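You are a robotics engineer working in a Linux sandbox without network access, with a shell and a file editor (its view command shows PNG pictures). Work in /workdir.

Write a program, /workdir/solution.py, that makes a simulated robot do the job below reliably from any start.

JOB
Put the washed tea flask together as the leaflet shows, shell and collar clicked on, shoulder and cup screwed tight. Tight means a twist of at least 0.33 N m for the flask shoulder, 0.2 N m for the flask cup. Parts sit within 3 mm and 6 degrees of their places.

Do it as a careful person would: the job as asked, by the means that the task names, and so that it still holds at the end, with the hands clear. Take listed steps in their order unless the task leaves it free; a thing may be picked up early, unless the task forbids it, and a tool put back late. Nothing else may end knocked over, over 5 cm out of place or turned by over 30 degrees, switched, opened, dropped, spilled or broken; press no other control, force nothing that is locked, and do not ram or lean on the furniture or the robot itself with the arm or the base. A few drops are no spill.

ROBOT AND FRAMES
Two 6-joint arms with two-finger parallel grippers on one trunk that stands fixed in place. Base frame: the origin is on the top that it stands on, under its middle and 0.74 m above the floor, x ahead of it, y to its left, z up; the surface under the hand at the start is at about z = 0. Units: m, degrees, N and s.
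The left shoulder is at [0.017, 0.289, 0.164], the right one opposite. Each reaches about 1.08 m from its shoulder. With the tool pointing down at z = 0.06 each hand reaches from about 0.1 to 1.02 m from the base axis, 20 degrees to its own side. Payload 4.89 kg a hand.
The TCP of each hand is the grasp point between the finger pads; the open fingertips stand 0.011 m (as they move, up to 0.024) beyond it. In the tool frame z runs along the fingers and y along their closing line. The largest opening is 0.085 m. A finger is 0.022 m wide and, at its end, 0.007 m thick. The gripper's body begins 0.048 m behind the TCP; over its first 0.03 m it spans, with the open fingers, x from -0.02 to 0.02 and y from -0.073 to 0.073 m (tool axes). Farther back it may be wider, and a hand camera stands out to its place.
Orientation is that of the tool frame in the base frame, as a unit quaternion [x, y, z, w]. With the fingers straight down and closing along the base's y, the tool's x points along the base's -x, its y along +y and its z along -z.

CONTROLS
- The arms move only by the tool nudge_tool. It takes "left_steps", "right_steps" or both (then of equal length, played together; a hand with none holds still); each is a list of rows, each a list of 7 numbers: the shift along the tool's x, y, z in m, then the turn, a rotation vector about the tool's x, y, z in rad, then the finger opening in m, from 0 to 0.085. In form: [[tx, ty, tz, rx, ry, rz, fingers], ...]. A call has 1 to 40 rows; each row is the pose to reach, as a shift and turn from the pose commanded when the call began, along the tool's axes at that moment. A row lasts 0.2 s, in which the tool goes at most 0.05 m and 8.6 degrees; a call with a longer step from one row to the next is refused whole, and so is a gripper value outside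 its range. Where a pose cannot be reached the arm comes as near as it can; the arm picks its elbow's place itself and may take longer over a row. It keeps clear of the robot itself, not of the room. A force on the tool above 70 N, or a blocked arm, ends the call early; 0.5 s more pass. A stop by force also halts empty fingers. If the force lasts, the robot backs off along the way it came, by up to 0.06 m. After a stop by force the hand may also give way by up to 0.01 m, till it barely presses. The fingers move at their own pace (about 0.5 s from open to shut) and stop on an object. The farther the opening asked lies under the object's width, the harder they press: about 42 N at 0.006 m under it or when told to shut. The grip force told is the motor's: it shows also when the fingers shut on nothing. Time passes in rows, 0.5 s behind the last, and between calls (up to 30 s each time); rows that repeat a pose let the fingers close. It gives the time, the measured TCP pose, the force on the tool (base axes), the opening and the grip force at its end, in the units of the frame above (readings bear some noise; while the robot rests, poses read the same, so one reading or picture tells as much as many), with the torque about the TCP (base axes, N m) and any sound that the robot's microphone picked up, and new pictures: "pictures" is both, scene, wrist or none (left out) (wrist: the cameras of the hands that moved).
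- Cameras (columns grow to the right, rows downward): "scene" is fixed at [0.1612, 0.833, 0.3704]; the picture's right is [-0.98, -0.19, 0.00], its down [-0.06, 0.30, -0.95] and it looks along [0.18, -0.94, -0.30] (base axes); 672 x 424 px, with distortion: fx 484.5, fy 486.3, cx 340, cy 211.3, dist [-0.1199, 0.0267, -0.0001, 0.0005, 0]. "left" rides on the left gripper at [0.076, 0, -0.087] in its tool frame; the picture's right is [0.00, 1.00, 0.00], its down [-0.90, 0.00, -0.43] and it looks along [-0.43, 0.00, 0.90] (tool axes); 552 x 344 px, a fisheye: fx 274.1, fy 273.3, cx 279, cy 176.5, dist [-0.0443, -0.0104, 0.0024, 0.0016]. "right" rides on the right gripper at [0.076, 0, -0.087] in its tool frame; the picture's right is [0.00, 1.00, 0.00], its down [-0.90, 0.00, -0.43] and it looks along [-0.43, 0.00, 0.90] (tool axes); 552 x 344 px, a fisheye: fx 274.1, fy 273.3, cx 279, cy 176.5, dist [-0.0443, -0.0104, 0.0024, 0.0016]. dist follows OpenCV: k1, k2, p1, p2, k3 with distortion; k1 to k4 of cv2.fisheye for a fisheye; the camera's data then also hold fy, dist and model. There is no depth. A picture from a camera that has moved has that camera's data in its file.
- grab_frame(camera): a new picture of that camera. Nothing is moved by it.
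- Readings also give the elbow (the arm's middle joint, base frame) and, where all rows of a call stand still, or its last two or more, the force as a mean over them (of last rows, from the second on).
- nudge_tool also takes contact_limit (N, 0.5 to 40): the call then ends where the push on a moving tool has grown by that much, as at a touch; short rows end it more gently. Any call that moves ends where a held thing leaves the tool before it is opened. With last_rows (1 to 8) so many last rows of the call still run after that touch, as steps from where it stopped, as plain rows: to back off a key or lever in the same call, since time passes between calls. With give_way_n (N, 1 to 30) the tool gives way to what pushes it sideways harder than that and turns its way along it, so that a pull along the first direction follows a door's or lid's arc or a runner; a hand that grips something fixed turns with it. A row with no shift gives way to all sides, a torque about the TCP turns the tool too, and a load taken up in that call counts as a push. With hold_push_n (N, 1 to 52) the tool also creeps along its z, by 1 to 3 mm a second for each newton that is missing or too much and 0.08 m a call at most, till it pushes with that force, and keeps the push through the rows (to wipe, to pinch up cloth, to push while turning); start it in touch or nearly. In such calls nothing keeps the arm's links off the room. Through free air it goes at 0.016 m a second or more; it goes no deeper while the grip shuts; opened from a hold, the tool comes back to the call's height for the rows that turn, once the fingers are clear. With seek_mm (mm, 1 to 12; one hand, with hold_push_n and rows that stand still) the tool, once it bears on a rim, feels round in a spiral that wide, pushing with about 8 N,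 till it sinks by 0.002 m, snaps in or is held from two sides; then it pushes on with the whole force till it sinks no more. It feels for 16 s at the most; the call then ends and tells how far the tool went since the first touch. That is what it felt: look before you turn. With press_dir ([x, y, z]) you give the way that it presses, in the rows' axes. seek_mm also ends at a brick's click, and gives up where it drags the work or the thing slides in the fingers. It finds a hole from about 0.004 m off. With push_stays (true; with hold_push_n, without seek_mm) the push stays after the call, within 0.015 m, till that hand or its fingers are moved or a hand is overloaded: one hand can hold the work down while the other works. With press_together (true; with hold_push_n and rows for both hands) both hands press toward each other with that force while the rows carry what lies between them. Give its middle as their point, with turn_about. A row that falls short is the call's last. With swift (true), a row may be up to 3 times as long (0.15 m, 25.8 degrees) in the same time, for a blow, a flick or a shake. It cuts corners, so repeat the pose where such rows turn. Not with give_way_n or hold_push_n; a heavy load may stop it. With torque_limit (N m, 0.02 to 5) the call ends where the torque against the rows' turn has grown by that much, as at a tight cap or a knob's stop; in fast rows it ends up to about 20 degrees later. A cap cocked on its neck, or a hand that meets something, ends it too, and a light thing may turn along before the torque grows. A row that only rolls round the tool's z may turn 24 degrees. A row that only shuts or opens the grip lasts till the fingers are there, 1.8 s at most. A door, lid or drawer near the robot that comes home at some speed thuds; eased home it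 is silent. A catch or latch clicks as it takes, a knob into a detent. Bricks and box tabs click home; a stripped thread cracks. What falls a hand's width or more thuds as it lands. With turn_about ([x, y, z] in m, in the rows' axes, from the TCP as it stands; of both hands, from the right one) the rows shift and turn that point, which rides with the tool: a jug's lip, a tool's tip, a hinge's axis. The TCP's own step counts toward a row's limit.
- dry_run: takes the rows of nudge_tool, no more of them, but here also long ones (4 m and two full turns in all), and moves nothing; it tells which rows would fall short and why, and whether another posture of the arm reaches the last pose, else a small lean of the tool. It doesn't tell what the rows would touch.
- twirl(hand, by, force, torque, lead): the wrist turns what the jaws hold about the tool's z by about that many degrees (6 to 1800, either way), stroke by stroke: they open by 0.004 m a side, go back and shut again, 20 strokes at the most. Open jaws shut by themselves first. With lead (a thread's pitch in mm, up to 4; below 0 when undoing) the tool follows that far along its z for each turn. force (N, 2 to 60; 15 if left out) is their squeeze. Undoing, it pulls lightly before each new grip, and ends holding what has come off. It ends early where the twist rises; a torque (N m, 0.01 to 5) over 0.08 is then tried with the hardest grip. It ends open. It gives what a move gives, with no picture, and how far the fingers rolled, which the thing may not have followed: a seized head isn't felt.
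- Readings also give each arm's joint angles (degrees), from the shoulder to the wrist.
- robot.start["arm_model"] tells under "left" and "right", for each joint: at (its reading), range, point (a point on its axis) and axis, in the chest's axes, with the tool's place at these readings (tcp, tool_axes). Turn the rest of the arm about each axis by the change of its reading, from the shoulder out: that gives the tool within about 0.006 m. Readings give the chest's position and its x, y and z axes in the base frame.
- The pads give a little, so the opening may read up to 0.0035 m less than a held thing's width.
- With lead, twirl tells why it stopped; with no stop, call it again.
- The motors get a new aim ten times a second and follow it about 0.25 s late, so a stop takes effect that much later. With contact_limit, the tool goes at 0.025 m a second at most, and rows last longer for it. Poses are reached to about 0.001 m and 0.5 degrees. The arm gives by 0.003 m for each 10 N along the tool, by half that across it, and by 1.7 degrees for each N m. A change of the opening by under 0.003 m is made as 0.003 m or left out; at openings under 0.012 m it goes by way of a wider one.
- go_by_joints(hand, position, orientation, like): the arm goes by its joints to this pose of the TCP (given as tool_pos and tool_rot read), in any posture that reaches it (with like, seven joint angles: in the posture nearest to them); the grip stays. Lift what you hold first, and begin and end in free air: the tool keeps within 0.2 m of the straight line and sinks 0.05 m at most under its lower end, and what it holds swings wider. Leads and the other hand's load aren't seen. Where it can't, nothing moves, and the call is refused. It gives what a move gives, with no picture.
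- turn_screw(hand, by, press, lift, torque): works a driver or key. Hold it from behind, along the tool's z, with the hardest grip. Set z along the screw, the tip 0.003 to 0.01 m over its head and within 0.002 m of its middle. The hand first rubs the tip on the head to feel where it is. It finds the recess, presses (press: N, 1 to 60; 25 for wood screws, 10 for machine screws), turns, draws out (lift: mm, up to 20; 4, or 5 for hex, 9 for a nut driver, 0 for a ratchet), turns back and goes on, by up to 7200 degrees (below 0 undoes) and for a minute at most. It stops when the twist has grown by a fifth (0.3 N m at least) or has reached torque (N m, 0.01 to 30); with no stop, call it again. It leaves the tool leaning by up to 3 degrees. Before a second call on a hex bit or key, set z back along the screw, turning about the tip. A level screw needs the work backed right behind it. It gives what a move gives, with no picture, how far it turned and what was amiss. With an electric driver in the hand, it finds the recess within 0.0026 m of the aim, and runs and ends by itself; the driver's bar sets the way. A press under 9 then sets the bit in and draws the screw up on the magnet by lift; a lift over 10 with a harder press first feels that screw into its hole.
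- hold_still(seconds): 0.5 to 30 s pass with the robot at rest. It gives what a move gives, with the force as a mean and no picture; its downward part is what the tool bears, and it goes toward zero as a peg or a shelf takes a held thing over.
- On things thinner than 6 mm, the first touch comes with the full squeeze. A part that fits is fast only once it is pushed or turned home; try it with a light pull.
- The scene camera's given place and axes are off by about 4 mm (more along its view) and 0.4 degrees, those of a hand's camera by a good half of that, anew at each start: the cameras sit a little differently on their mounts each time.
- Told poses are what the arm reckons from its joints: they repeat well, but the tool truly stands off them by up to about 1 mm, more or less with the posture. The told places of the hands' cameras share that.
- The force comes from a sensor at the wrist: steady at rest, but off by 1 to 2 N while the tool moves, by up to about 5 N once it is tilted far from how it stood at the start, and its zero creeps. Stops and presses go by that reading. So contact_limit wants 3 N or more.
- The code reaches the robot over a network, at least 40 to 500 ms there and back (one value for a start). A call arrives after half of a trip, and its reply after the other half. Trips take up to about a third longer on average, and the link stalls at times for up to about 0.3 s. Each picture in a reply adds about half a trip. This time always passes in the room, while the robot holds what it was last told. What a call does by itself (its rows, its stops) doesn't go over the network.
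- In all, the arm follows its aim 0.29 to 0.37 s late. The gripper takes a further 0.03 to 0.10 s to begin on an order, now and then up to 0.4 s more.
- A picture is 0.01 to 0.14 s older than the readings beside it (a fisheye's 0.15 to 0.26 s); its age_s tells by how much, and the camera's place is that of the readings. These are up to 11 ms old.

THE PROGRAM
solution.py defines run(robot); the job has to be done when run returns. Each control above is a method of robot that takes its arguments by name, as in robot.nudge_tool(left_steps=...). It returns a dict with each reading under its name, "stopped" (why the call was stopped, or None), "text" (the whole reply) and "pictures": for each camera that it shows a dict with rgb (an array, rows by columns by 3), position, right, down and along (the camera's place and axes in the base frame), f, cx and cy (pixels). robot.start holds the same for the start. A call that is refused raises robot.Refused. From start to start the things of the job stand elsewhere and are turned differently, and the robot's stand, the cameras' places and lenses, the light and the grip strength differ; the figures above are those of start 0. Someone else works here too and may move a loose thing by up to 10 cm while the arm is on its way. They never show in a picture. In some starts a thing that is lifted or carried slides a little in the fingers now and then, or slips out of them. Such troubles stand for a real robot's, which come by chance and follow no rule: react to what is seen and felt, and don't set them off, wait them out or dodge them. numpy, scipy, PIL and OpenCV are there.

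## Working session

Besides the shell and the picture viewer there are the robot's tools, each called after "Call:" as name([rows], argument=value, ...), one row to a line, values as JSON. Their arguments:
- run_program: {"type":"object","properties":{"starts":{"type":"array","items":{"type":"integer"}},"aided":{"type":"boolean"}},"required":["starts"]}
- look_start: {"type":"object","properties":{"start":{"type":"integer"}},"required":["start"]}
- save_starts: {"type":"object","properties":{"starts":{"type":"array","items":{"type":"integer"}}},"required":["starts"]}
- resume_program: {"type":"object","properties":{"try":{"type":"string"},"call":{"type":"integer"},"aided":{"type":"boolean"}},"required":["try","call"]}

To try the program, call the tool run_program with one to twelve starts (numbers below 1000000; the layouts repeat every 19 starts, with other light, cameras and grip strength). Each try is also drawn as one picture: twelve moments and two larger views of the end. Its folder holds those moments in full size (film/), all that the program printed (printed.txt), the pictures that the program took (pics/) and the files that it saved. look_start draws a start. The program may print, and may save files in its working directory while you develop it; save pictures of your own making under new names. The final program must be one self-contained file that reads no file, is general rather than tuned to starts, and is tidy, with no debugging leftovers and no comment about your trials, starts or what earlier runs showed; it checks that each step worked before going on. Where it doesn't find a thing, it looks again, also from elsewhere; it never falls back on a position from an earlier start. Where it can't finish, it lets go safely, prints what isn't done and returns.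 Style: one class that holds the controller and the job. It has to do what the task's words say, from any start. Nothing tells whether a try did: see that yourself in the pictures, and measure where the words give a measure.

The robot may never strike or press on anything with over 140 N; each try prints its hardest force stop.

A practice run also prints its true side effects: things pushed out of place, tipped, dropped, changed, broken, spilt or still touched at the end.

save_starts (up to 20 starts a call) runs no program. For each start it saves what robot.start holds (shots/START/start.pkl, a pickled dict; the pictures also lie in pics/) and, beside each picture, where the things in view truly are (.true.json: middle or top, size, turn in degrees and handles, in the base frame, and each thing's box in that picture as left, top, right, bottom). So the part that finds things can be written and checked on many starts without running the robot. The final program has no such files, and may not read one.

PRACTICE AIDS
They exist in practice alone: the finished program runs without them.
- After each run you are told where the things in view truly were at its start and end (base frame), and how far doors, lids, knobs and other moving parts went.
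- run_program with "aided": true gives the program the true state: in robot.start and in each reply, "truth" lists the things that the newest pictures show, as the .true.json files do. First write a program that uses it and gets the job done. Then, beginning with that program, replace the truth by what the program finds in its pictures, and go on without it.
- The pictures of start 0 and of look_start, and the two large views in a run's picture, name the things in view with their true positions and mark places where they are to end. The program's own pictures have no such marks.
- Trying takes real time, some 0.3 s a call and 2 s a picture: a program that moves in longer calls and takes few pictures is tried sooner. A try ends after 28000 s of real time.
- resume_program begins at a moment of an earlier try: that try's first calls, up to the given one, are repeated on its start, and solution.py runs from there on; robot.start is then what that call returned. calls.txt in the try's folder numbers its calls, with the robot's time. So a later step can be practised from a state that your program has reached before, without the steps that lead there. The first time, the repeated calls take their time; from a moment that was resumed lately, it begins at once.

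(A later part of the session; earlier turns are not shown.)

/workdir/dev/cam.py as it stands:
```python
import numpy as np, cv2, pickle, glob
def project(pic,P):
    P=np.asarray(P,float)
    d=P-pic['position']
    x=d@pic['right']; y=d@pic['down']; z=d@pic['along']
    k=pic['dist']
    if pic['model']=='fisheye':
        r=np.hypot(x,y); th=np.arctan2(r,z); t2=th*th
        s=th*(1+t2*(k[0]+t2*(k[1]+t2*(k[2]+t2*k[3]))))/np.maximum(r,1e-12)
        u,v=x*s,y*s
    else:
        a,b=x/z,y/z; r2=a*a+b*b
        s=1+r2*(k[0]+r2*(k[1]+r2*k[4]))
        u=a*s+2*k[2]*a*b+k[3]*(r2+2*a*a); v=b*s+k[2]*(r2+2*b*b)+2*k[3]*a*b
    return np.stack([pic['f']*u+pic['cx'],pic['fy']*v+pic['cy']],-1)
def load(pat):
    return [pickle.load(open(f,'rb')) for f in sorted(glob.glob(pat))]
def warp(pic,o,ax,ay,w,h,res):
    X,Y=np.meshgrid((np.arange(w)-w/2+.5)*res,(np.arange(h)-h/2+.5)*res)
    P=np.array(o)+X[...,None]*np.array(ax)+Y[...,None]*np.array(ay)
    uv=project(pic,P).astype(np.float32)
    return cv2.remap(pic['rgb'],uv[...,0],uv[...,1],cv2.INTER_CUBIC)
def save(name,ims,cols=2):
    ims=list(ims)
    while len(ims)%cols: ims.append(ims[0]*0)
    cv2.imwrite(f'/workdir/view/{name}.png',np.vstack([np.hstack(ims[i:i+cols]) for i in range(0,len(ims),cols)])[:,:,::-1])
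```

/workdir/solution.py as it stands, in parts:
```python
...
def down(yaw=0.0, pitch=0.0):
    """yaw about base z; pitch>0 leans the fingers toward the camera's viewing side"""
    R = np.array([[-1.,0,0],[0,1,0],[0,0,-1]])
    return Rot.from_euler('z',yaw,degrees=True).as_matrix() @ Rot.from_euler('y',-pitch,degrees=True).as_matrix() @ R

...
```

View /workdir/view/a.png

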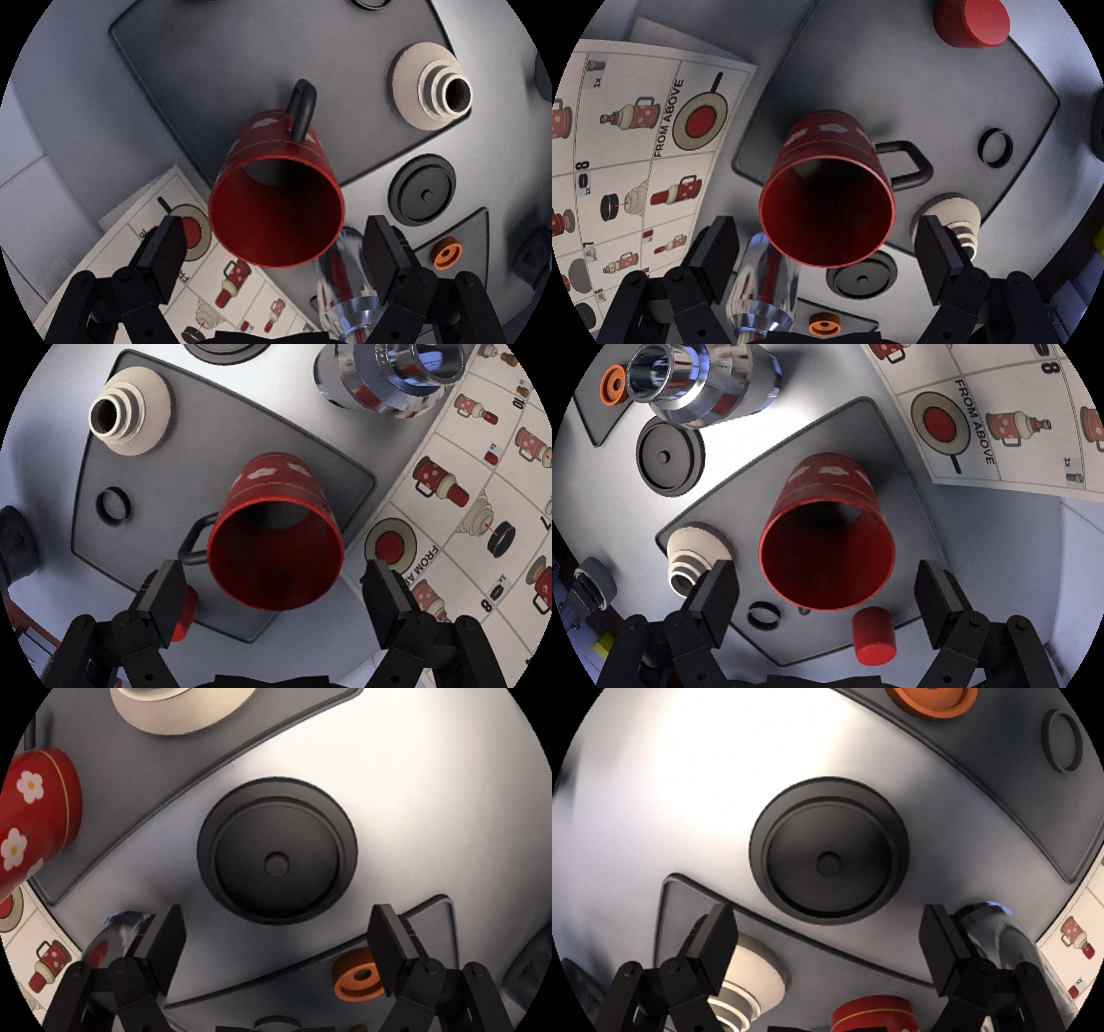

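View /workdir/runs/016_start5/film.png

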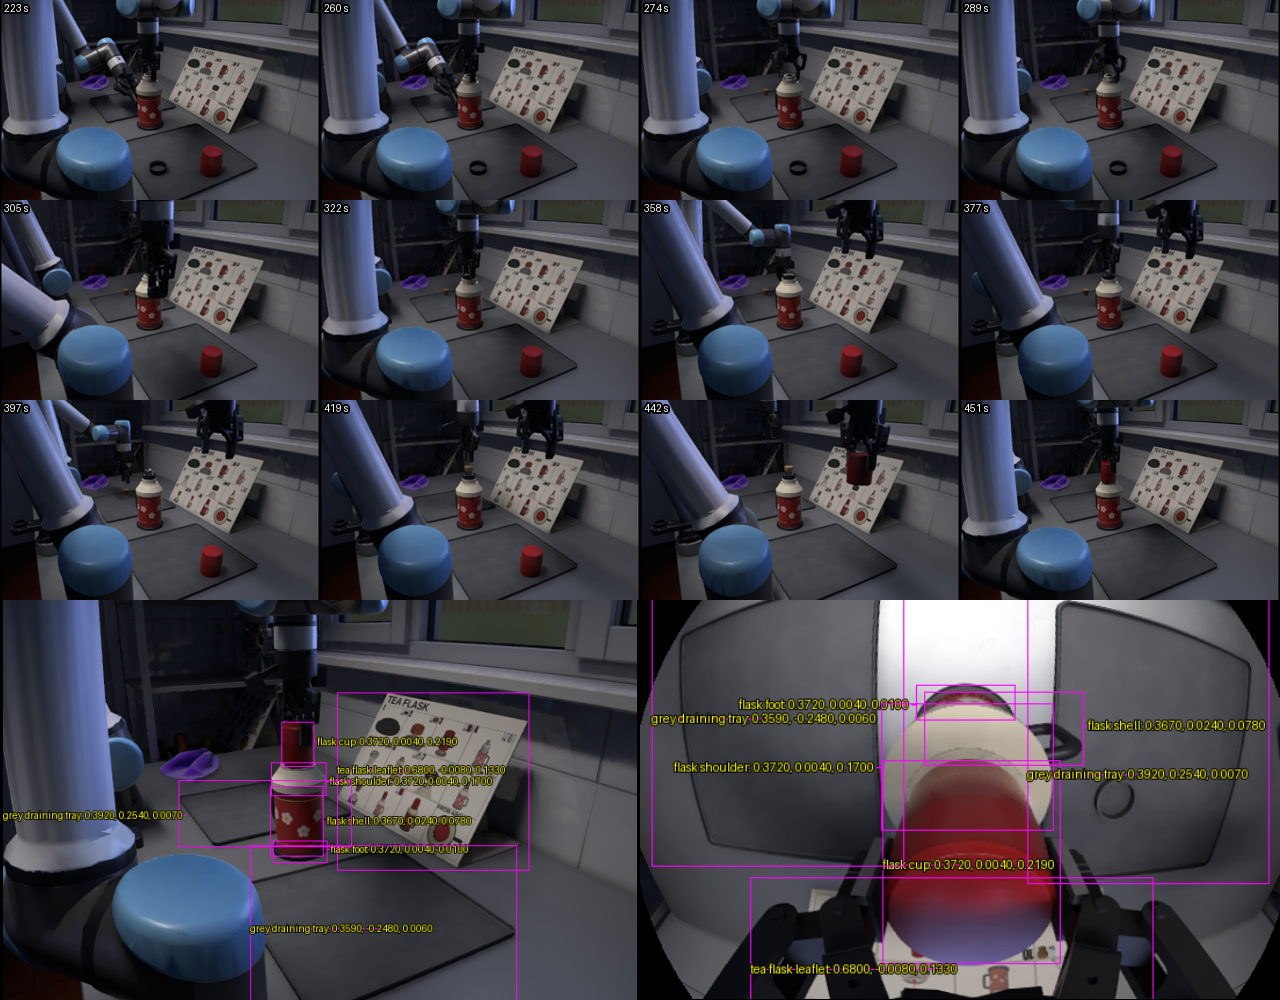

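```bash
cd /workdir; mkdir -p src; cat > src/mech1.py <<'E'
import cv2
import numpy as np
from scipy.spatial.transform import Rotation

MM = 0.001
UP = np.array([0.0, 0.0, 1.0])
ARM_AXES = {"left": np.array([0.06, 0.42]), "right": np.array([0.06, -0.42])}
PARKING = {"left": np.array([0.40, 0.36, 0.35]), "right": np.array([0.40, -0.36, 0.35])}
FINGERS_DOWN = Rotation.from_euler("y", 180, degrees=True)
CAMERA = np.array([0.076, 0.0, -0.087])
MAX_SWING = 145.0
STIFFNESS = 2300.0

PARTS = {
    "foot": dict(radius=54, height=19, seat=0),
    "pad": dict(radius=28, height=20, seat=10, onto="foot", entry=20, rest=10,
                wall=23.5, width=9, depth=6, press=(46, 4)),
    "shell": dict(radius=46.5, height=135, seat=10, onto="foot", entry=20, rest=10,
                  wall=44.7, width=4, depth=22, press=(85, 30), clicks=True),
    "liner": dict(radius=37, height=185, seat=19, onto="shell", entry=145, rest=19,
                  width=32, depth=20, press=(22, 4)),
    "seal": dict(radius=22.5, height=12, seat=177, onto="liner", entry=204, rest=197,
                 wall=17.2, width=9.5, depth=5, press=(36, 12)),
    "shoulder": dict(radius=51, height=69, seat=135, onto="shell", entry=204, rest=143,
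                     width=54, depth=22, twist=0.55),
    "collar": dict(radius=26, height=16, seat=193, onto="shoulder", entry=204, rest=195,
                   width=52, depth=8, press=(46, 30), clicks=True),
    "strainer": dict(radius=16, height=62, seat=162, onto="shoulder", entry=209, rest=162,
                     width=31.5, depth=10, press=(22, 6)),
    "cork": dict(radius=16.5, height=31, seat=207, onto="strainer", entry=224, rest=207,
                 width=32.5, depth=9, press=(16, 10)),
    "cup": dict(radius=30.5, height=69, seat=178, onto="cork", entry=238, rest=184,
                width=60.5, depth=33, twist=0.36),
}


class FlaskJob:
    def __init__(self, robot):
        self.robot = robot
        self.state = robot.start
        self.opening = {"left": 0.085, "right": 0.085}
        self.places = {}
        self.built = ["foot"]
        self.handle = None
        self.held = None
        self.clicked = False

    # ---- arms

    @staticmethod
    def downward(yaw, lean=0.0):
        return Rotation.from_euler("ZY", [yaw, lean], degrees=True) * FINGERS_DOWN

    @staticmethod
    def fingertip(opening):
        return np.sqrt(0.0567 ** 2 - (opening / 2 - 0.0055) ** 2) - 0.032

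    @staticmethod
    def wrap(angle):
        return (angle + 180.0) % 360.0 - 180.0

    @staticmethod
    def heading(hand, position):
        x, y = position[:2] - ARM_AXES[hand]
        aside = np.arcsin(min(0.133 / np.hypot(x, y), 0.9))
        return np.degrees(np.arctan2(y, x) + (aside if hand == "left" else -aside))

    def yaw(self, hand, position, rotation):
        across = rotation.apply([0, 1, 0])
        heading = self.heading(hand, position)
        return heading + self.wrap(np.degrees(np.arctan2(-across[0], across[1])) - heading)

    def pose(self, hand):
        return (np.array(self.state[hand + "_tool_pos"], float),
                Rotation.from_quat(self.state[hand + "_tool_rot"]))

    def push(self, hand):
        return self.state.get(hand + "_mean force", self.state[hand + "_ft_force"])[2]

    def rows(self, hand, poses):
        position, rotation = self.pose(hand)
        back = rotation.inv()
        return [[*back.apply(p - position), *(back * r).as_rotvec(), self.opening[hand]]
                for p, r in poses]

    def nudge(self, hand, rows, **limits):
        self.state = self.robot.nudge_tool(**{hand + "_steps": [list(map(float, r)) for r in rows]}, **limits)
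        self.clicked |= any(line.startswith("heard") and ("snap" in line or "click" in line)
                            for line in self.state["text"].splitlines())
        return self.state["stopped"]

    def follow(self, hand, corners, step=0.035, **limits):
        """Goes straight from corner to corner. Returns why it stopped early, or None."""
        poses = []
        p0, r0 = self.pose(hand)
        for p1, r1 in corners:
            turn = (r0.inv() * r1).as_rotvec()
            count = int(np.ceil(max(np.linalg.norm(p1 - p0) / step, np.linalg.norm(turn) / 0.14)))
            poses += [(p0 + t * (p1 - p0), r0 * Rotation.from_rotvec(t * turn))
                      for t in np.linspace(0, 1, count + 1)[1:]]
            poses.append((p1, r1))
            p0, r0 = p1, r1
        for first in range(0, len(poses), 40):
            stopped = self.nudge(hand, self.rows(hand, poses[first:first + 40]), **limits)
            if stopped:
                return stopped
        return None

    def shift(self, hand, by, **options):
        position, rotation = self.pose(hand)
        return self.follow(hand, [(position + by, rotation)], **options)

    def grip(self, hand, opening):
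        self.opening[hand] = opening
        self.nudge(hand, [[0, 0, 0, 0, 0, 0, opening]] * 2)
        return self.state[hand + "_grip_width"]

    def outline(self, hand, rotation, opening=None):
        """Points on the underside of the hand and of what it holds, from the TCP in base axes."""
        opening = self.opening[hand] if opening is None else opening
        half, tip = opening / 2, self.fingertip(opening)
        points = [[x, side * y, z] for side in (-1, 1) for x, y, z in (
            (0.011, half + 0.006, tip), (-0.011, half + 0.006, tip), (0.0, half + 0.022, -0.012),
            (0.02, 0.073, -0.04), (-0.02, 0.073, -0.04), (0.0, 0.03, -0.04), (-0.04, 0.025, -0.07),
            (0.05, 0.04, -0.065), (0.05, 0.0, -0.065), (0.1, 0.04, -0.065), (0.1, 0.0, -0.065))]
        if self.held and self.held["hand"] == hand:
            name = self.held["name"]
            rim = self.circle(np.linspace(0, 2 * np.pi, 12, endpoint=False)) * self.extent(name)
            points += [self.held["bottom"], *(self.held["bottom"] + self.held["axes"].apply(rim))]
        return rotation.apply(points)

    @staticmethod
    def circle(angles):
        return np.stack([np.cos(angles), np.sin(angles), 0 * angles], -1)

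    @staticmethod
    def extent(name):
        return 0.09 if name == "shell" else PARTS[name]["radius"] * MM

    def obstacles(self, skip=()):
        """Upright cylinders (x, y, radius, top) round everything that stands on the counter."""
        things = [[*place[:2], PARTS[name]["radius"] * MM, place[2] + PARTS[name]["height"] * MM]
                  for name, place in self.places.items() if name not in skip]
        if "shell" in self.places and "shell" not in skip:
            place = self.places["shell"]
            things.append([*(place + 0.07 * self.circle(np.radians(self.handle)))[:2], 0.025, place[2] + 0.11])
        return np.array(things).reshape(-1, 4)

    def gaps(self, position, outline, skip=()):
        things = self.obstacles(skip)
        aside = np.linalg.norm((position + outline)[:, None, :2] - things[:, :2], axis=2) - things[:, 2]
        return aside, things[:, 3] - outline[:, 2:]

    def floor(self, hand, position, rotation, margin=0.025):
        """The lowest height of the TCP at which the hand clears everything there."""
        outline = self.outline(hand, rotation)
        aside, heights = self.gaps(position, outline)
        return margin + heights[aside < margin].max(initial=0.015 - outline[:, 2].min())

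    def route(self, hand, position, rotation):
        """Corners of the way to a pose: up, across as high as the things there ask for, down."""
        p0, r0 = self.pose(hand)
        swing = self.yaw(hand, position, rotation) - self.yaw(hand, p0, r0)
        tilt = (r0.inv() * Rotation.from_euler("z", -swing, degrees=True) * rotation).as_rotvec()
        line = [(p0 + t * (position - p0),
                 Rotation.from_euler("z", t * swing, degrees=True) * r0 * Rotation.from_rotvec(t * tilt))
                for t in np.linspace(0, 1, 25)]
        top = max(p0[2], position[2], *(self.floor(hand, p, r) for p, r in line))
        across = line[::12] if abs(swing) > 150 else line[::24]
        return [(np.array([*p[:2], top]), r) for p, r in across] + [(position, rotation)]

    def reaches(self, hand, position, rotation):
        rows = self.rows(hand, self.route(hand, position, rotation))
        return "fall short" not in self.robot.dry_run(**{hand + "_steps": rows})["text"]

    def travel(self, hand, position, rotation):
        stopped = self.follow(hand, self.route(hand, position, rotation), 0.025 if self.held else 0.04)
        if stopped or np.linalg.norm(self.pose(hand)[0] - position) > 0.01:
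            raise RuntimeError(f"the {hand} hand did not get where it should ({stopped})")

    def settle(self, hand, position, rotation):
        for _ in range(3):
            now, turned = self.pose(hand)
            if np.linalg.norm(now - position) < 0.0003 and (turned.inv() * rotation).magnitude() < 0.003:
                return
            self.follow(hand, [(position, rotation)])

    def park(self, hand):
        if np.linalg.norm(self.pose(hand)[0] - PARKING[hand]) > 0.02:
            self.travel(hand, PARKING[hand], self.downward(0))

    def feel_down(self, hand, height, step=0.002):
        """Lowers the TCP to a height. Returns whether it met something on the way."""
        start = self.pose(hand)[0][2]
        return bool(self.shift(hand, (height - start) * UP, step=step, contact_limit=4.0))

    def bear_down(self, hand, force, rows=10):
        self.nudge(hand, [[0, 0, 0, 0, 0, 0, self.opening[hand]]] * rows, hold_push_n=force)

    def unload(self, hand, idle):
        for _ in range(3):
            load = self.push(hand) - idle
            if load < 2.0:
                return
            self.shift(hand, load / STIFFNESS * UP)

    # ---- picking up and setting down

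    def grip_pose(self, name, place, rotation, wall):
        part = PARTS[name]
        width = part["width"] * MM if wall or "wall" not in part else 2 * part["radius"] * MM
        tips = place + (part["height"] - part["depth"]) * MM * UP
        return tips + rotation.apply([0, wall * MM, -self.fingertip(width)])

    def choose_grip(self, hand, name, wall, opening, leans):
        """The reachable grip with the most room round the hand, leaning only where it must."""
        place = self.places[name]
        outward = np.degrees(np.arctan2(*(place[:2] - ARM_AXES[hand])[::-1]))
        for lean in leans:
            choices = []
            for side in ((-1, 1) if wall else (0,)):
                for yaw in outward + (np.arange(-30, 31, 15) if lean else np.arange(-105, 106, 15)):
                    rotation = self.downward(yaw, lean)
                    position = self.grip_pose(name, place, rotation, side * wall)
                    aside, heights = self.gaps(position, self.outline(hand, rotation, opening), [name])
                    room = aside[heights > position[2] - 0.015].min(initial=0.04)
                    cost = abs(yaw - (outward if lean else 0)) / 10000 - room
                    if name == "shell":
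                        cost += self.handle_cost(hand, yaw)
                    choices.append((cost, side, position, rotation))
            for _, side, position, rotation in sorted(choices, key=lambda c: c[0])[:3]:
                if self.reaches(hand, position - 0.003 * UP, rotation):
                    return rotation, side * wall
        return None

    def handle_cost(self, hand, yaw):
        swing = self.wrap(yaw + 180 - self.handle - self.heading(hand, self.places["foot"]))
        return max(abs(swing) - 100, 0) / 1000

    def pick(self, hand, name, rotation, wall, opening):
        part = PARTS[name]
        squeezed = "wall" in part and not wall
        place = self.places[name]
        position = self.grip_pose(name, place, rotation, wall)
        above = position + (part["depth"] * MM + 0.012) * UP
        self.grip(hand, opening)
        self.travel(hand, above + 0.01 * UP, rotation)
        self.settle(hand, above, rotation)
        if not self.still_there(hand, name):
            raise RuntimeError(f"the {name} is no longer where it was")
        if self.feel_down(hand, position[2], 0.003) and self.pose(hand)[0][2] > position[2] + 0.002:
            raise RuntimeError(f"the fingers met something above the {name}")
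        width = 2 * part["radius"] * MM if squeezed else part["width"] * MM
        found = self.grip(hand, width - 0.007 if squeezed else 0.0)
        if not width - (0.008 if squeezed else 0.003) < found < width + 0.003:
            raise RuntimeError(f"the fingers closed to {found:.3f} m, which is not the {name}")
        position, rotation = self.pose(hand)
        bottom = rotation.inv().apply(place - position)
        bottom[1] = -wall * MM
        self.held = dict(hand=hand, name=name, bottom=bottom, axes=rotation.inv(), opening=opening)
        self.see_held(hand)
        del self.places[name]
        if self.shift(hand, 0.02 * UP, step=0.008):
            raise RuntimeError(f"the {name} did not come up with the hand")

    def carry_pose(self, bottom, spin):
        """The pose of the TCP that stands the held part upright at a place, turned about its axis."""
        axes = self.held["axes"]
        rotation = Rotation.from_euler("z", spin, degrees=True) * axes.inv()
        return bottom - rotation.apply(self.held["bottom"]), rotation

    def held_height(self, hand):
        position, rotation = self.pose(hand)
        return (position + rotation.apply(self.held["bottom"]))[2]

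    def let_go(self, hand, idle):
        self.unload(hand, idle)
        name = self.held["name"]
        position, rotation = self.pose(hand)
        self.places[name] = position + rotation.apply(self.held["bottom"])
        self.grip(hand, self.held["opening"])
        self.held = None
        self.shift(hand, (PARTS[name]["depth"] * MM + 0.015) * UP, step=0.01)

    def fetch(self, hand, name):
        part = PARTS[name]
        wall = part.get("wall", 0)
        opening = 0.02 if wall else min(part["width"] * MM + 0.02, 0.085)
        upright_only = name in ("pad", "seal")
        grip = self.choose_grip(hand, name, wall, opening, (0,) if upright_only else (0, 10, 20, 30))
        if grip is None and upright_only:
            self.bring_out(hand, name)
            self.locate(hand, name)
            grip = self.choose_grip(hand, name, wall, opening, (0,))
        if grip is None:
            raise RuntimeError(f"the {name} is out of reach")
        self.pick(hand, name, *grip, opening)

    def bring_out(self, hand, name):
        """Moves a part that stands too near the arm's own base to a free spot farther out."""
        place = self.places[name]
        opening = min(2 * PARTS[name]["radius"] * MM + 0.02, 0.085)
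        grip = self.choose_grip(hand, name, 0, opening, (10, 20, 30))
        spots = place + np.array([[x, y, 0] for x in np.arange(0, 0.16, 0.01) for y in np.arange(-0.12, 0.13, 0.01)])
        things = self.obstacles([name])
        room = (np.linalg.norm(spots[:, None, :2] - things[:, :2], axis=2) - things[:, 2]).min(1)
        merit = np.minimum(room, 0.07) - 0.2 * np.linalg.norm(spots - place, axis=1)
        merit[np.linalg.norm(spots[:, :2] - ARM_AXES[hand], axis=1) < 0.29] = -1
        if grip is None:
            raise RuntimeError(f"the {name} is out of reach")
        self.pick(hand, name, *grip, opening)
        position, rotation = self.carry_pose(spots[np.argmax(merit)], 0)
        self.travel(hand, position + 0.015 * UP, rotation)
        idle = self.push(hand)
        self.feel_down(hand, position[2] + 0.0005)
        self.let_go(hand, idle)
        self.places[name][2] = place[2]

    def choose_spin(self, hand, name, target):
        if name == "shell":
            return 180 - self.handle
        position, rotation = self.carry_pose(target, 0)
        return -self.yaw(hand, position, rotation)

    def set_in(self, hand, name):
        """Lowers the held part onto the flask till it rests where it should, and lets go."""
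        part = PARTS[name]
        spin = self.choose_spin(hand, name, self.places["foot"])
        if not self.confirm(hand, part["onto"], spin):
            self.locate(hand, part["onto"])
        axis = self.places[part["onto"]] * [1, 1, 0]
        self.travel(hand, *self.carry_pose(axis + (part["entry"] * MM + 0.015) * UP, spin))
        self.see_held(hand)
        self.settle(hand, *self.carry_pose(axis + (part["entry"] * MM + 0.006) * UP, spin))
        idle = self.push(hand)
        rest = part["rest"] * MM
        shifts = [np.zeros(3), *(0.0012 * self.circle(np.arange(6) * np.pi / 3)),
                  *(0.0025 * self.circle(np.arange(8) * np.pi / 4))]
        for shift in shifts:
            height = self.held_height(hand)
            if shift.any():
                self.unload(hand, idle)
                self.shift(hand, 0.003 * UP)
                self.settle(hand, *self.carry_pose(axis + shift + (height + 0.003) * UP, spin))
            above = self.pose(hand)[0][2] - self.held_height(hand)
            if height < rest + 0.03 or not self.feel_down(hand, above + rest + 0.012, 0.004):
                self.feel_down(hand, above + rest - 0.004)
            self.note(f"{name} stops {1000 * (self.held_height(hand) - rest):.1f} mm over its rest")
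            if self.held_height(hand) < rest + 0.003:
                break
        else:
            raise RuntimeError(f"the {name} does not go in")
        if name == "shell":
            self.handle = 180.0
        self.let_go(hand, idle)
        self.places[name][2] = part["seat"] * MM

    def press_home(self, hand, name):
        """Presses on the top of a part with the fingertips and returns how high it stands over its seat."""
        part = PARTS[name]
        opening, force = part["press"][0] * MM, part["press"][1]
        rotation = self.downward(self.yaw(hand, *self.pose(hand)))
        top = self.places[name] * [1, 1, 0] + ((part["seat"] + part["height"]) * MM + self.fingertip(opening)) * UP
        loose = (part["rest"] - part["seat"]) * MM
        self.grip(hand, opening)
        self.follow(hand, [(top + (loose + 0.015) * UP, rotation)])
        self.settle(hand, top + (loose + 0.012) * UP, rotation)
        idle = self.push(hand)
        self.feel_down(hand, top[2] - 0.004)
        if force > 4:
            self.bear_down(hand, force + idle)
        if part.get("clicks") and not self.clicked:
            self.bear_down(hand, 45)
        height = self.pose(hand)[0][2] - top[2]
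        self.note(f"{name} pressed with {self.push(hand):.1f} N, {1000 * height:.1f} mm over its seat, clicked {self.clicked}")
        self.unload(hand, idle)
        self.shift(hand, (loose + 0.025) * UP, step=0.01)
        return height

    def screw_on(self, hand, name):
        part = PARTS[name]
        axis = self.places[name] * [1, 1, 0]
        heading = self.heading(hand, axis)
        opening = part["width"] * MM + 0.014
        start = self.downward(heading + MAX_SWING)
        height = self.grip_pose(name, axis + part["rest"] * MM * UP, start, 0)[2]
        seated = height - (part["rest"] - part["seat"]) * MM
        self.grip(hand, opening)
        self.travel(hand, axis + (height + part["depth"] * MM + 0.015) * UP, start)
        self.settle(hand, axis + (height + part["depth"] * MM + 0.01) * UP, start)
        self.feel_down(hand, height, 0.004)
        idle, zero = self.push(hand), self.state[hand + "_torque"][2]
        snug = False
        for _ in range(7):
            self.grip(hand, 0.0)
            self.bear_down(hand, 8, 4)
            before = self.yaw(hand, *self.pose(hand))
            twist = 0.0
            while twist < part["twist"]:
                room = self.yaw(hand, *self.pose(hand)) - heading + MAX_SWING
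                pace = 1.5 if snug else 6.0
                rows = [[0, 0, 0, 0, 0, np.radians(a), 0.0] for a in np.arange(pace, room, pace)[:38]]
                if len(rows) < 2:
                    break
                stopped = self.nudge(hand, rows + rows[-1:] * 2, hold_push_n=30 if snug else 8,
                                     torque_limit=max(part["twist"] + 0.02 - twist, 0.04) if snug else 0.13)
                twist = self.state[hand + "_torque"][2] - zero
                self.note(f"{name} twist {twist:.2f} yaw {self.yaw(hand, *self.pose(hand)):.1f} z {1000 * (self.pose(hand)[0][2] - seated):.1f} {stopped}")
                if not snug and (stopped or twist > 0.18):
                    snug = True
                    self.bear_down(hand, 30, 8)
            height = max(height - 0.004 * (before - self.yaw(hand, *self.pose(hand))) / 360, seated)
            self.unload(hand, idle)
            self.grip(hand, opening)
            if twist >= part["twist"]:
                break
            axis = self.pose(hand)[0] * [1, 1, 0]
            now = self.yaw(hand, *self.pose(hand))
            self.follow(hand, [(axis + height * UP, self.downward(y)) for y in ((now + heading + MAX_SWING) / 2, heading + MAX_SWING)])
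        self.shift(hand, (part["depth"] * MM + 0.02) * UP, step=0.01)

    def fit_part(self, name):
        part = PARTS[name]
        hand = "left" if self.places[name][1] > self.places["foot"][1] else "right"
        self.park("right" if hand == "left" else "left")
        self.clicked = False
        self.locate(hand, part["onto"])
        self.locate(hand, name)
        self.fetch(hand, name)
        self.set_in(hand, name)
        self.built.append(name)
        if "twist" in part:
            self.screw_on(hand, name)
        else:
            self.press_home(hand, name)

    def run(self):
        for hand in PARKING:
            self.shift(hand, max(0.35 - self.pose(hand)[0][2], 0.001) * UP)
        for hand in PARKING:
            self.park(hand)
        self.survey()
        for name in list(PARTS)[1:]:
            for attempt in range(3):
                try:
                    self.fit_part(name)
                    break
                except RuntimeError as trouble:
                    self.note(f"TROUBLE {trouble}")
                    if not self.recover():
                        return
        for hand in PARKING:
            self.park(hand)

    # ---- looking

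    def view_pose(self, hand, name, yaw):
        """A pose from which the hand's camera looks nearly straight down on a part."""
        part = PARTS[name]
        radius = part["radius"] * MM
        top = self.places[name] + part["height"] * MM * UP
        rotation = self.downward(yaw)
        position = top + (0.04 + radius) * UP
        for _ in range(2):
            ahead = CAMERA[0] - max(radius + 0.01 - 0.15 * (position[2] - CAMERA[2] - top[2]), 0)
            position[:2] = (top - rotation.apply([ahead, 0, 0]))[:2]
            position[2] = max(position[2], self.floor(hand, position, rotation))
        return position, rotation

    def views(self, hand, name):
        """Two poses to see a part from, as near to opposite as the arm can reach."""
        place = self.places[name]
        heading = self.heading(hand, place)
        outward = np.degrees(np.arctan2(*(place[:2] - ARM_AXES[hand])[::-1]))
        first = 1 if self.yaw(hand, *self.pose(hand)) > heading else -1
        for side in (first, -first):
            for yaw, rise in ((heading + side * 90, 0), (outward + side * 55, 0.03), (outward + side * 25, 0.1)):
                position, rotation = self.view_pose(hand, name, yaw)
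                if self.reaches(hand, position + rise * UP, rotation):
                    yield position + rise * UP, rotation
                    break

    def look(self, hand, tag=""):
        return self.robot.grab_frame(camera=hand)["pictures"][hand]

    def survey_poses(self, hand):
        side = 1 if hand == "left" else -1
        for x, y, yaw in ((0.40, 0.36, 0), (0.40, 0.12, 0), (0.36, 0.10, -90), (0.36, 0.30, 90)):
            yield np.array([x, side * y, 0.30]), self.downward(side * yaw, 15)
E
cat > src/aid1.py <<'E'

import pickle
class Aided(FlaskJob):
    truth = {}
    n = 0
    def note(s, text):
        print(f"[{s.state['time_s']}] {text}")
    def nudge(s, hand, rows, **limits):
        stopped = super().nudge(hand, rows, **limits)
        heard = [l for l in s.state['text'].splitlines() if l.startswith('heard') or 'out of reach' in l]
        if heard or (stopped and 'as much as was asked' not in stopped):
            s.note(f"   {hand} {heard} {stopped} at {s.state[hand+'_tool_pos']} w {s.state[hand+'_grip_width']}")
        return stopped
    def look(s, hand, tag=''):
        rep = s.robot.grab_frame(camera=hand)
        pic = rep['pictures'][hand]
        for t in rep['truth']:
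            s.truth[t['name'].split()[-1]] = t
        s.n += 1
        d = dict(pic); d['truth'] = rep['truth']; d['cam'] = hand; d['tag'] = tag; d['time'] = s.state['time_s']
        d['pos'] = s.state[hand+'_tool_pos']; d['rot'] = s.state[hand+'_tool_rot']; d['w'] = s.state[hand+'_grip_width']
        d['built'] = list(s.built); d['held'] = s.held and dict(s.held, axes=s.held['axes'].as_quat())
        d['rgb'] = cv2.imencode('.png', pic['rgb'])[1]
        pickle.dump(d, open(f'shot_{s.n:03d}_{tag}.pkl', 'wb'))
        return pic
    def true(s, n):
        t = s.truth[n]; c = np.array([*t['centre'][:2], t['foot_top_z'][0]])
        if n == 'shell':
            c = c - 0.021 * s.circle(np.radians(t['yaw']))
        return c
    def survey(s):
        s.places['liner'] = np.array([0.4, 0, 0.0]); s.handle = 0
        for hand in PARKING:
            for p, r in s.survey_poses(hand):
                s.travel(hand, p, r); s.follow(hand, [(p, r)]); s.look(hand, 'survey')
            s.park(hand)
        for n in PARTS:
            s.places[n] = s.true(n)
        s.handle = s.truth['shell']['yaw']
    def update(s, name):
        if s.truth[name]['tilt'] > 3: s.note(f"TILT {s.truth[name]}")
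        moved = np.linalg.norm(s.true(name)[:2] - s.places[name][:2])
        if moved > 0.003: s.note(f"MOVED {name} by {moved:.3f}")
        for n in (s.built if name in s.built else [name]):
            s.places[n][:2] = s.true(name)[:2]
        return moved
    def locate(s, hand, name):
        for _ in range(3):
            moved = 0
            for p, r in s.views(hand, name):
                s.travel(hand, p, r); s.follow(hand, [(p, r)]); s.look(hand, 'locate_' + name)
                moved = max(moved, s.update(name))
            if moved < 0.01: return
    def still_there(s, hand, name):
        s.look(hand, 'above_' + name)
        return s.update(name) < 0.003
    def confirm(s, hand, name, spin):
        p, r = s.carry_pose(s.places[name], spin)
        p, r0 = s.view_pose(hand, name, s.yaw(hand, p, r))
        s.travel(hand, p, r0); s.follow(hand, [(p, r0)]); s.look(hand, 'confirm_' + name)
        return s.update(name) < 0.003
    def see_held(s, hand):
        n = s.held['name']; s.look(hand, 'held_' + n)
        p, r = s.pose(hand)
        b = r.inv().apply(s.true(n) - p)
        s.note(f"held {n} believed {np.round(s.held['bottom']*1e3,1)} true {np.round(b*1e3,1)} tilt {s.truth[n]['tilt']} w {s.state[hand+'_grip_width']} gf {s.state[hand+'_grip_force']}")
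        if np.linalg.norm(b - s.held['bottom']) > 0.0025:
            s.note(f"SLID {s.truth[n]}"); s.held['bottom'] = b
    def recover(s):
        for hand in PARKING:
            s.look(hand, 'trouble')
        if s.held:
            hand, n = s.held['hand'], s.held['name']
            s.note(f"{s.truth[n]} {s.pose(hand)[0]} {s.state[hand+'_grip_width']}")
            if s.state[hand+'_grip_width'] > PARTS[n]['width'] * MM - 0.003: return False
            s.held = None
            s.shift(hand, max(0.33 - s.pose(hand)[0][2], 0.01) * UP); s.grip(hand, 0.085); s.look(hand, 'trouble')
            s.note(f"{s.truth[n]}")
            if s.truth[n]['tilt'] > 3: return False
            s.places[n] = s.true(n)
        return True

def run(robot):
    Aided(robot).run()
E
cat src/mech1.py src/aid1.py > solution.py; python3 -c "import solution"
```

```text
(no output)
```

Call:
run_program(starts=[5], aided=true)

```text
start 5: the program ran to its end; ended at 196 s after 138 calls; force stops 0; side effects: teaflask pad is still touched; picture: runs/021_start5/film.png
truly, at the start (base frame, m): flask foot middle [0.371, 0.005, 0.01], turned -110.0 degrees; liner pad middle [0.344, 0.129, 0.014], turned -19.0 degrees; flask liner middle [0.514, 0.124, 0.097], turned -58.0 degrees; neck seal middle [0.365, 0.263, 0.01], turned 24.0 degrees; tea strainer middle [0.479, 0.278, 0.035], turned -45.0 degrees; flask cork middle [0.417, 0.379, 0.02], turned 39.0 degrees; flask shell middle [0.442, -0.2, 0.072], turned -56.0 degrees; flask shoulder middle [0.277, -0.159, 0.039], turned -92.0 degrees; pouring collar middle [0.257, -0.273, 0.012], turned -92.0 degrees; flask cup middle [0.384, -0.353, 0.039], turned 104.0 degrees; grey draining tray middle [0.359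, -0.248, 0.006], turned -92.0 degrees; grey draining tray middle [0.392, 0.254, 0.007], turned -90.0 degrees; tea flask leaflet middle [0.68, -0.008, 0.133], turned -89.0 degrees
truly, at the end (base frame, m): flask foot middle [0.371, 0.006, 0.01], turned -110.0 degrees; liner pad middle [0.372, 0.002, 0.026], turned -19.0 degrees; flask liner middle [0.514, 0.124, 0.097], turned -58.0 degrees; neck seal middle [0.365, 0.263, 0.01], turned 24.0 degrees; tea strainer middle [0.479, 0.278, 0.035], turned -45.0 degrees; flask cork middle [0.417, 0.379, 0.02], turned 39.0 degrees; flask shell middle [0.442, -0.2, 0.072], turned -56.0 degrees; flask shoulder middle [0.277, -0.159, 0.039], turned -92.0 degrees; pouring collar middle [0.257, -0.273, 0.012], turned -92.0 degrees; flask cup middle [0.384, -0.353, 0.039], turned 104.0 degrees; grey draining tray middle [0.392, 0.254, 0.007], turned -90.0 degrees; grey draining tray middle [0.359, -0.248, 0.006], turned -92.0 degrees; tea flask leaflet middle [0.68, -0.008, 0.133], turned -89.0 degrees
[96.7] held pad believed [  0.  -23.5  39.3] true [  0.  -24.4  39.3] tilt 0 w 0.0065 gf 40.8
[105.3] held pad believed [  0.  -23.5  39.3] true [  0.3 -23.8  39.8] tilt 0 w 0.0065 gf 41.0
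[110.8] pad stops 7.9 mm over its rest
[116.8] pad stops 8.1 mm over its rest
[122.9] pad stops 7.8 mm over its rest
[128.9] pad stops 7.9 mm over its rest
[134.9] pad stops 7.7 mm over its rest
[140.8] pad stops 8.0 mm over its rest
[146.9] pad stops 8.0 mm over its rest
[152.9] pad stops 7.5 mm over its rest
[158.8] pad stops 7.6 mm over its rest
[164.8] pad stops 7.7 mm over its rest
[170.9] pad stops 7.5 mm over its rest
[176.9] pad stops 7.7 mm over its rest
[182.9] pad stops 7.7 mm over its rest
[189.1] pad stops 6.3 mm over its rest
[195.1] pad stops 6.2 mm over its rest
[195.1] TROUBLE the pad does not go in
[195.1] {'name': 'liner pad', 'centre': [0.372, 0.002, 0.026], 'size': [0.056, 0.056, 0.02], 'yaw': -19.0, 'tilt': 1, 'foot_top_z': [0.016, 0.037]} [0.372  0.026  0.0555] 0.0065
```

```bash
cd /workdir; cat runs/021_start5/printed.txt | cut -c1-220
```

```text
[96.7] held pad believed [  0.  -23.5  39.3] true [  0.  -24.4  39.3] tilt 0 w 0.0065 gf 40.8
[105.3] held pad believed [  0.  -23.5  39.3] true [  0.3 -23.8  39.8] tilt 0 w 0.0065 gf 41.0
[110.8] pad stops 7.9 mm over its rest
[116.8] pad stops 8.1 mm over its rest
[122.9] pad stops 7.8 mm over its rest
[128.9] pad stops 7.9 mm over its rest
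[134.9] pad stops 7.7 mm over its rest
[140.8] pad stops 8.0 mm over its rest
[146.9] pad stops 8.0 mm over its rest
[152.9] pad stops 7.5 mm over its rest
[158.8] pad stops 7.6 mm over its rest
[164.8] pad stops 7.7 mm over its rest
[170.9] pad stops 7.5 mm over its rest
[176.9] pad stops 7.7 mm over its rest
[182.9] pad stops 7.7 mm over its rest
[189.1] pad stops 6.3 mm over its rest
[195.1] pad stops 6.2 mm over its rest
[195.1] TROUBLE the pad does not go in
[195.1] {'name': 'liner pad', 'centre': [0.372, 0.002, 0.026], 'size': [0.056, 0.056, 0.02], 'yaw': -19.0, 'tilt': 1, 'foot_top_z': [0.016, 0.037]} [0.372  0.026  0.0555] 0.0065
```

```bash
cd /workdir; python3 - <<'E'
import re
s=open('dev/cam.py').read()
s=s.replace("""    return [pickle.load(open(f,'rb')) for f in sorted(glob.glob(pat))]""","""    out=[]
    for f in sorted(glob.glob(pat)):
        p=pickle.load(open(f,'rb')); p['file']=f
        if p['rgb'].ndim<3: p['rgb']=cv2.imdecode(p['rgb'],1)
        out.append(p)
    return out""")
open('dev/cam.py','w').write(s)
import sys; sys.path.insert(0,'dev')
from cam import *
P=load('runs/021_start5/shot*.pkl')
print([p['tag'] for p in P])
save('a',[p['rgb'] for p in P[:8]],2)
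save('b',[p['rgb'] for p in P[8:]],2)
E
grep -n "pad" -A6 runs/007_start5/printed.txt | cut -c1-250 | head -40; cat dev/ex5.py | head -30
```

```text
['survey', 'survey', 'survey', 'survey', 'survey', 'survey', 'survey', 'survey', 'locate_foot', 'locate_foot', 'locate_pad', 'locate_pad', 'above_pad', 'held_pad', 'confirm_foot', 'held_pad', 'trouble', 'trouble']
34:   truth pad [0.372, 0.006, 0.02] yaw -18.0 tilt 0 [0.01, 0.03] [0.056, 0.056, 0.02]
35-t=113.7 left aim=[0.3719 0.0061 0.2062] at=[0.3717, 0.0059, 0.2075] yaw=0.0 F=[-0.7, 0.3, 3.1] M=[0.02, -0.02, 0.01] w=0.0319 gf=41.4 | []
36-t=115.1 left aim=[0.3719 0.0061 0.2042] at=[0.3719, 0.0057, 0.2072] yaw=0.0 F=[-1.1, 0.8, 6.7] M=[0.03, 0.03, 0.01] w=0.0319 gf=41.4 | []
37-t=116.4 left aim=[0.3719 0.0061 0.2022] at=[0.3722, 0.0055, 0.207] yaw=-0.0 F=[-1.7, 1.1, 11.5] M=[0.13, 0.05, 0.02] w=0.0319 gf=41.2 | []
38-   truth liner [0.372, 0.005, 0.11] yaw -58.0 tilt 0 [0.018, 0.203] [0.074, 0.074, 0.185]
39-t=117.6 left aim=[0.3719 0.0061 0.207 ] at=[0.3718, 0.0058, 0.2077] yaw=-0.0 F=[-0.2, 0.6, 1.9] M=[-0.09, -0.11, 0.01] w=0.0319 gf=41.5 | []
40-t=119.1 left aim=[0.3719 0.0061 0.207 ] at=[0.3717, 0.0056, 0.2067] yaw=-0.0 F=[-0.5, 0.1, 0.6] M=[-0.02, -0.08, 0.01] w=0.0505 gf=0.0 | []
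--
43:   truth pad [0.372, 0.006, 0.02] yaw -18.0 tilt 0 [0.01, 0.03] [0.056, 0.056, 0.02]
44-   truth shell [0.365, 0.026, 0.078] yaw 110.0 tilt 0 [0.01, 0.145] [0.136, 0.094, 0.135]
45-t=126.5 left aim=[0.365  0.263  0.0305] at=[0.3651, 0.2625, 0.0302] yaw=-0.0 F=[-0.6, 0.0, 0.5] M=[-0.01, -0.09, 0.01] w=0.0605 gf=0.1 | []
46-t=128.6 left aim=[0.365  0.263  0.0305] at=[0.365, 0.2627, 0.0307] yaw=-0.0 F=[-0.8, -0.2, 0.0] M=[0.04, -0.13, -0.01] w=0.0415 gf=0.9 | []
47-t=131.0 left aim=[0.365 0.263 0.28 ] at=[0.3644, 0.2629, 0.2795] yaw=-0.0 F=[-0.5, 0.2, -0.1] M=[-0.05, -0.08, -0.01] w=0.0412 gf=0.0 | ['heard: thud']
48-   truth seal [0.364, 0.263, 0.01] yaw 22.0 tilt 0 [0.004, 0.016] [0.043, 0.045, 0.012]
49-   truth liner [0.372, 0.006, 0.112] yaw -58.0 tilt 0 [0.019, 0.204] [0.074, 0.074, 0.185]
def run(robot):
    d=Dev(robot)
    h='right'
    d.shot(h,'a'); d.tell('shell')
    d.z(h,0.1485,hold=1)
    d.move(h,g=0.025,hold=2); d.z(h,0.19,hold=1); d.shot(h,'a'); d.tell('shell','foot')
    f=d.axis('foot')
    d.move(h,[*f,0.19],down(0),g=0.085,hold=1); d.shot(h,'a')
    d.z(h,0.145,contact_limit=4,step=0.002,hold=2)
    for k in range(12):
        rep=d.z(h,d.cmd[h][0][2]-0.002,hold=2)
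        if rep[h+'_ft_force'][2]>40: break
    d.shot(h,'shellon'); d.tell('shell','foot'); print(d.axis('shell'))
    d.z(h,0.2,hold=1); d.shot(h,'a'); d.tell('shell','foot')
    d.over(h,[0.42,-0.3],0.33,down())
    h='left'
    c=d.axis('liner'); top=d.truth['liner']['foot_top_z'][1]
    d.over(h,c,0.3,g=0.06); d.z(h,0.25,quiet=True,hold=1); d.shot(h,'liner')
    d.z(h,top-0.02+tip(0.031),hold=1); d.move(h,g=0.0,hold=2)
    d.z(h,0.37,hold=1); d.shot(h,'linerheld'); d.tell('liner','foot')
    off=d.axis('liner')-c
    d.move(h,[*(f-off),0.37],quiet=True,hold=1); d.shot(h,'linerover')
    d.z(h,0.24,hold=1); d.shot(h,'linerover'); d.tell('liner','foot')
    d.z(h,0.19,contact_limit=4,step=0.002,hold=1); d.shot(h,'lineron'); d.tell('liner','pad')
    for k in range(3):
        rep=d.z(h,d.cmd[h][0][2]-0.002,hold=2)
    d.tell('liner')
    d.z(h,d.pose(h)[0][2],hold=1)
    d.move(h,g=0.05,hold=2); d.z(h,0.28,hold=1); d.shot(h,'linerrel'); d.tell('liner','pad','shell')
    c=d.axis('seal')
```

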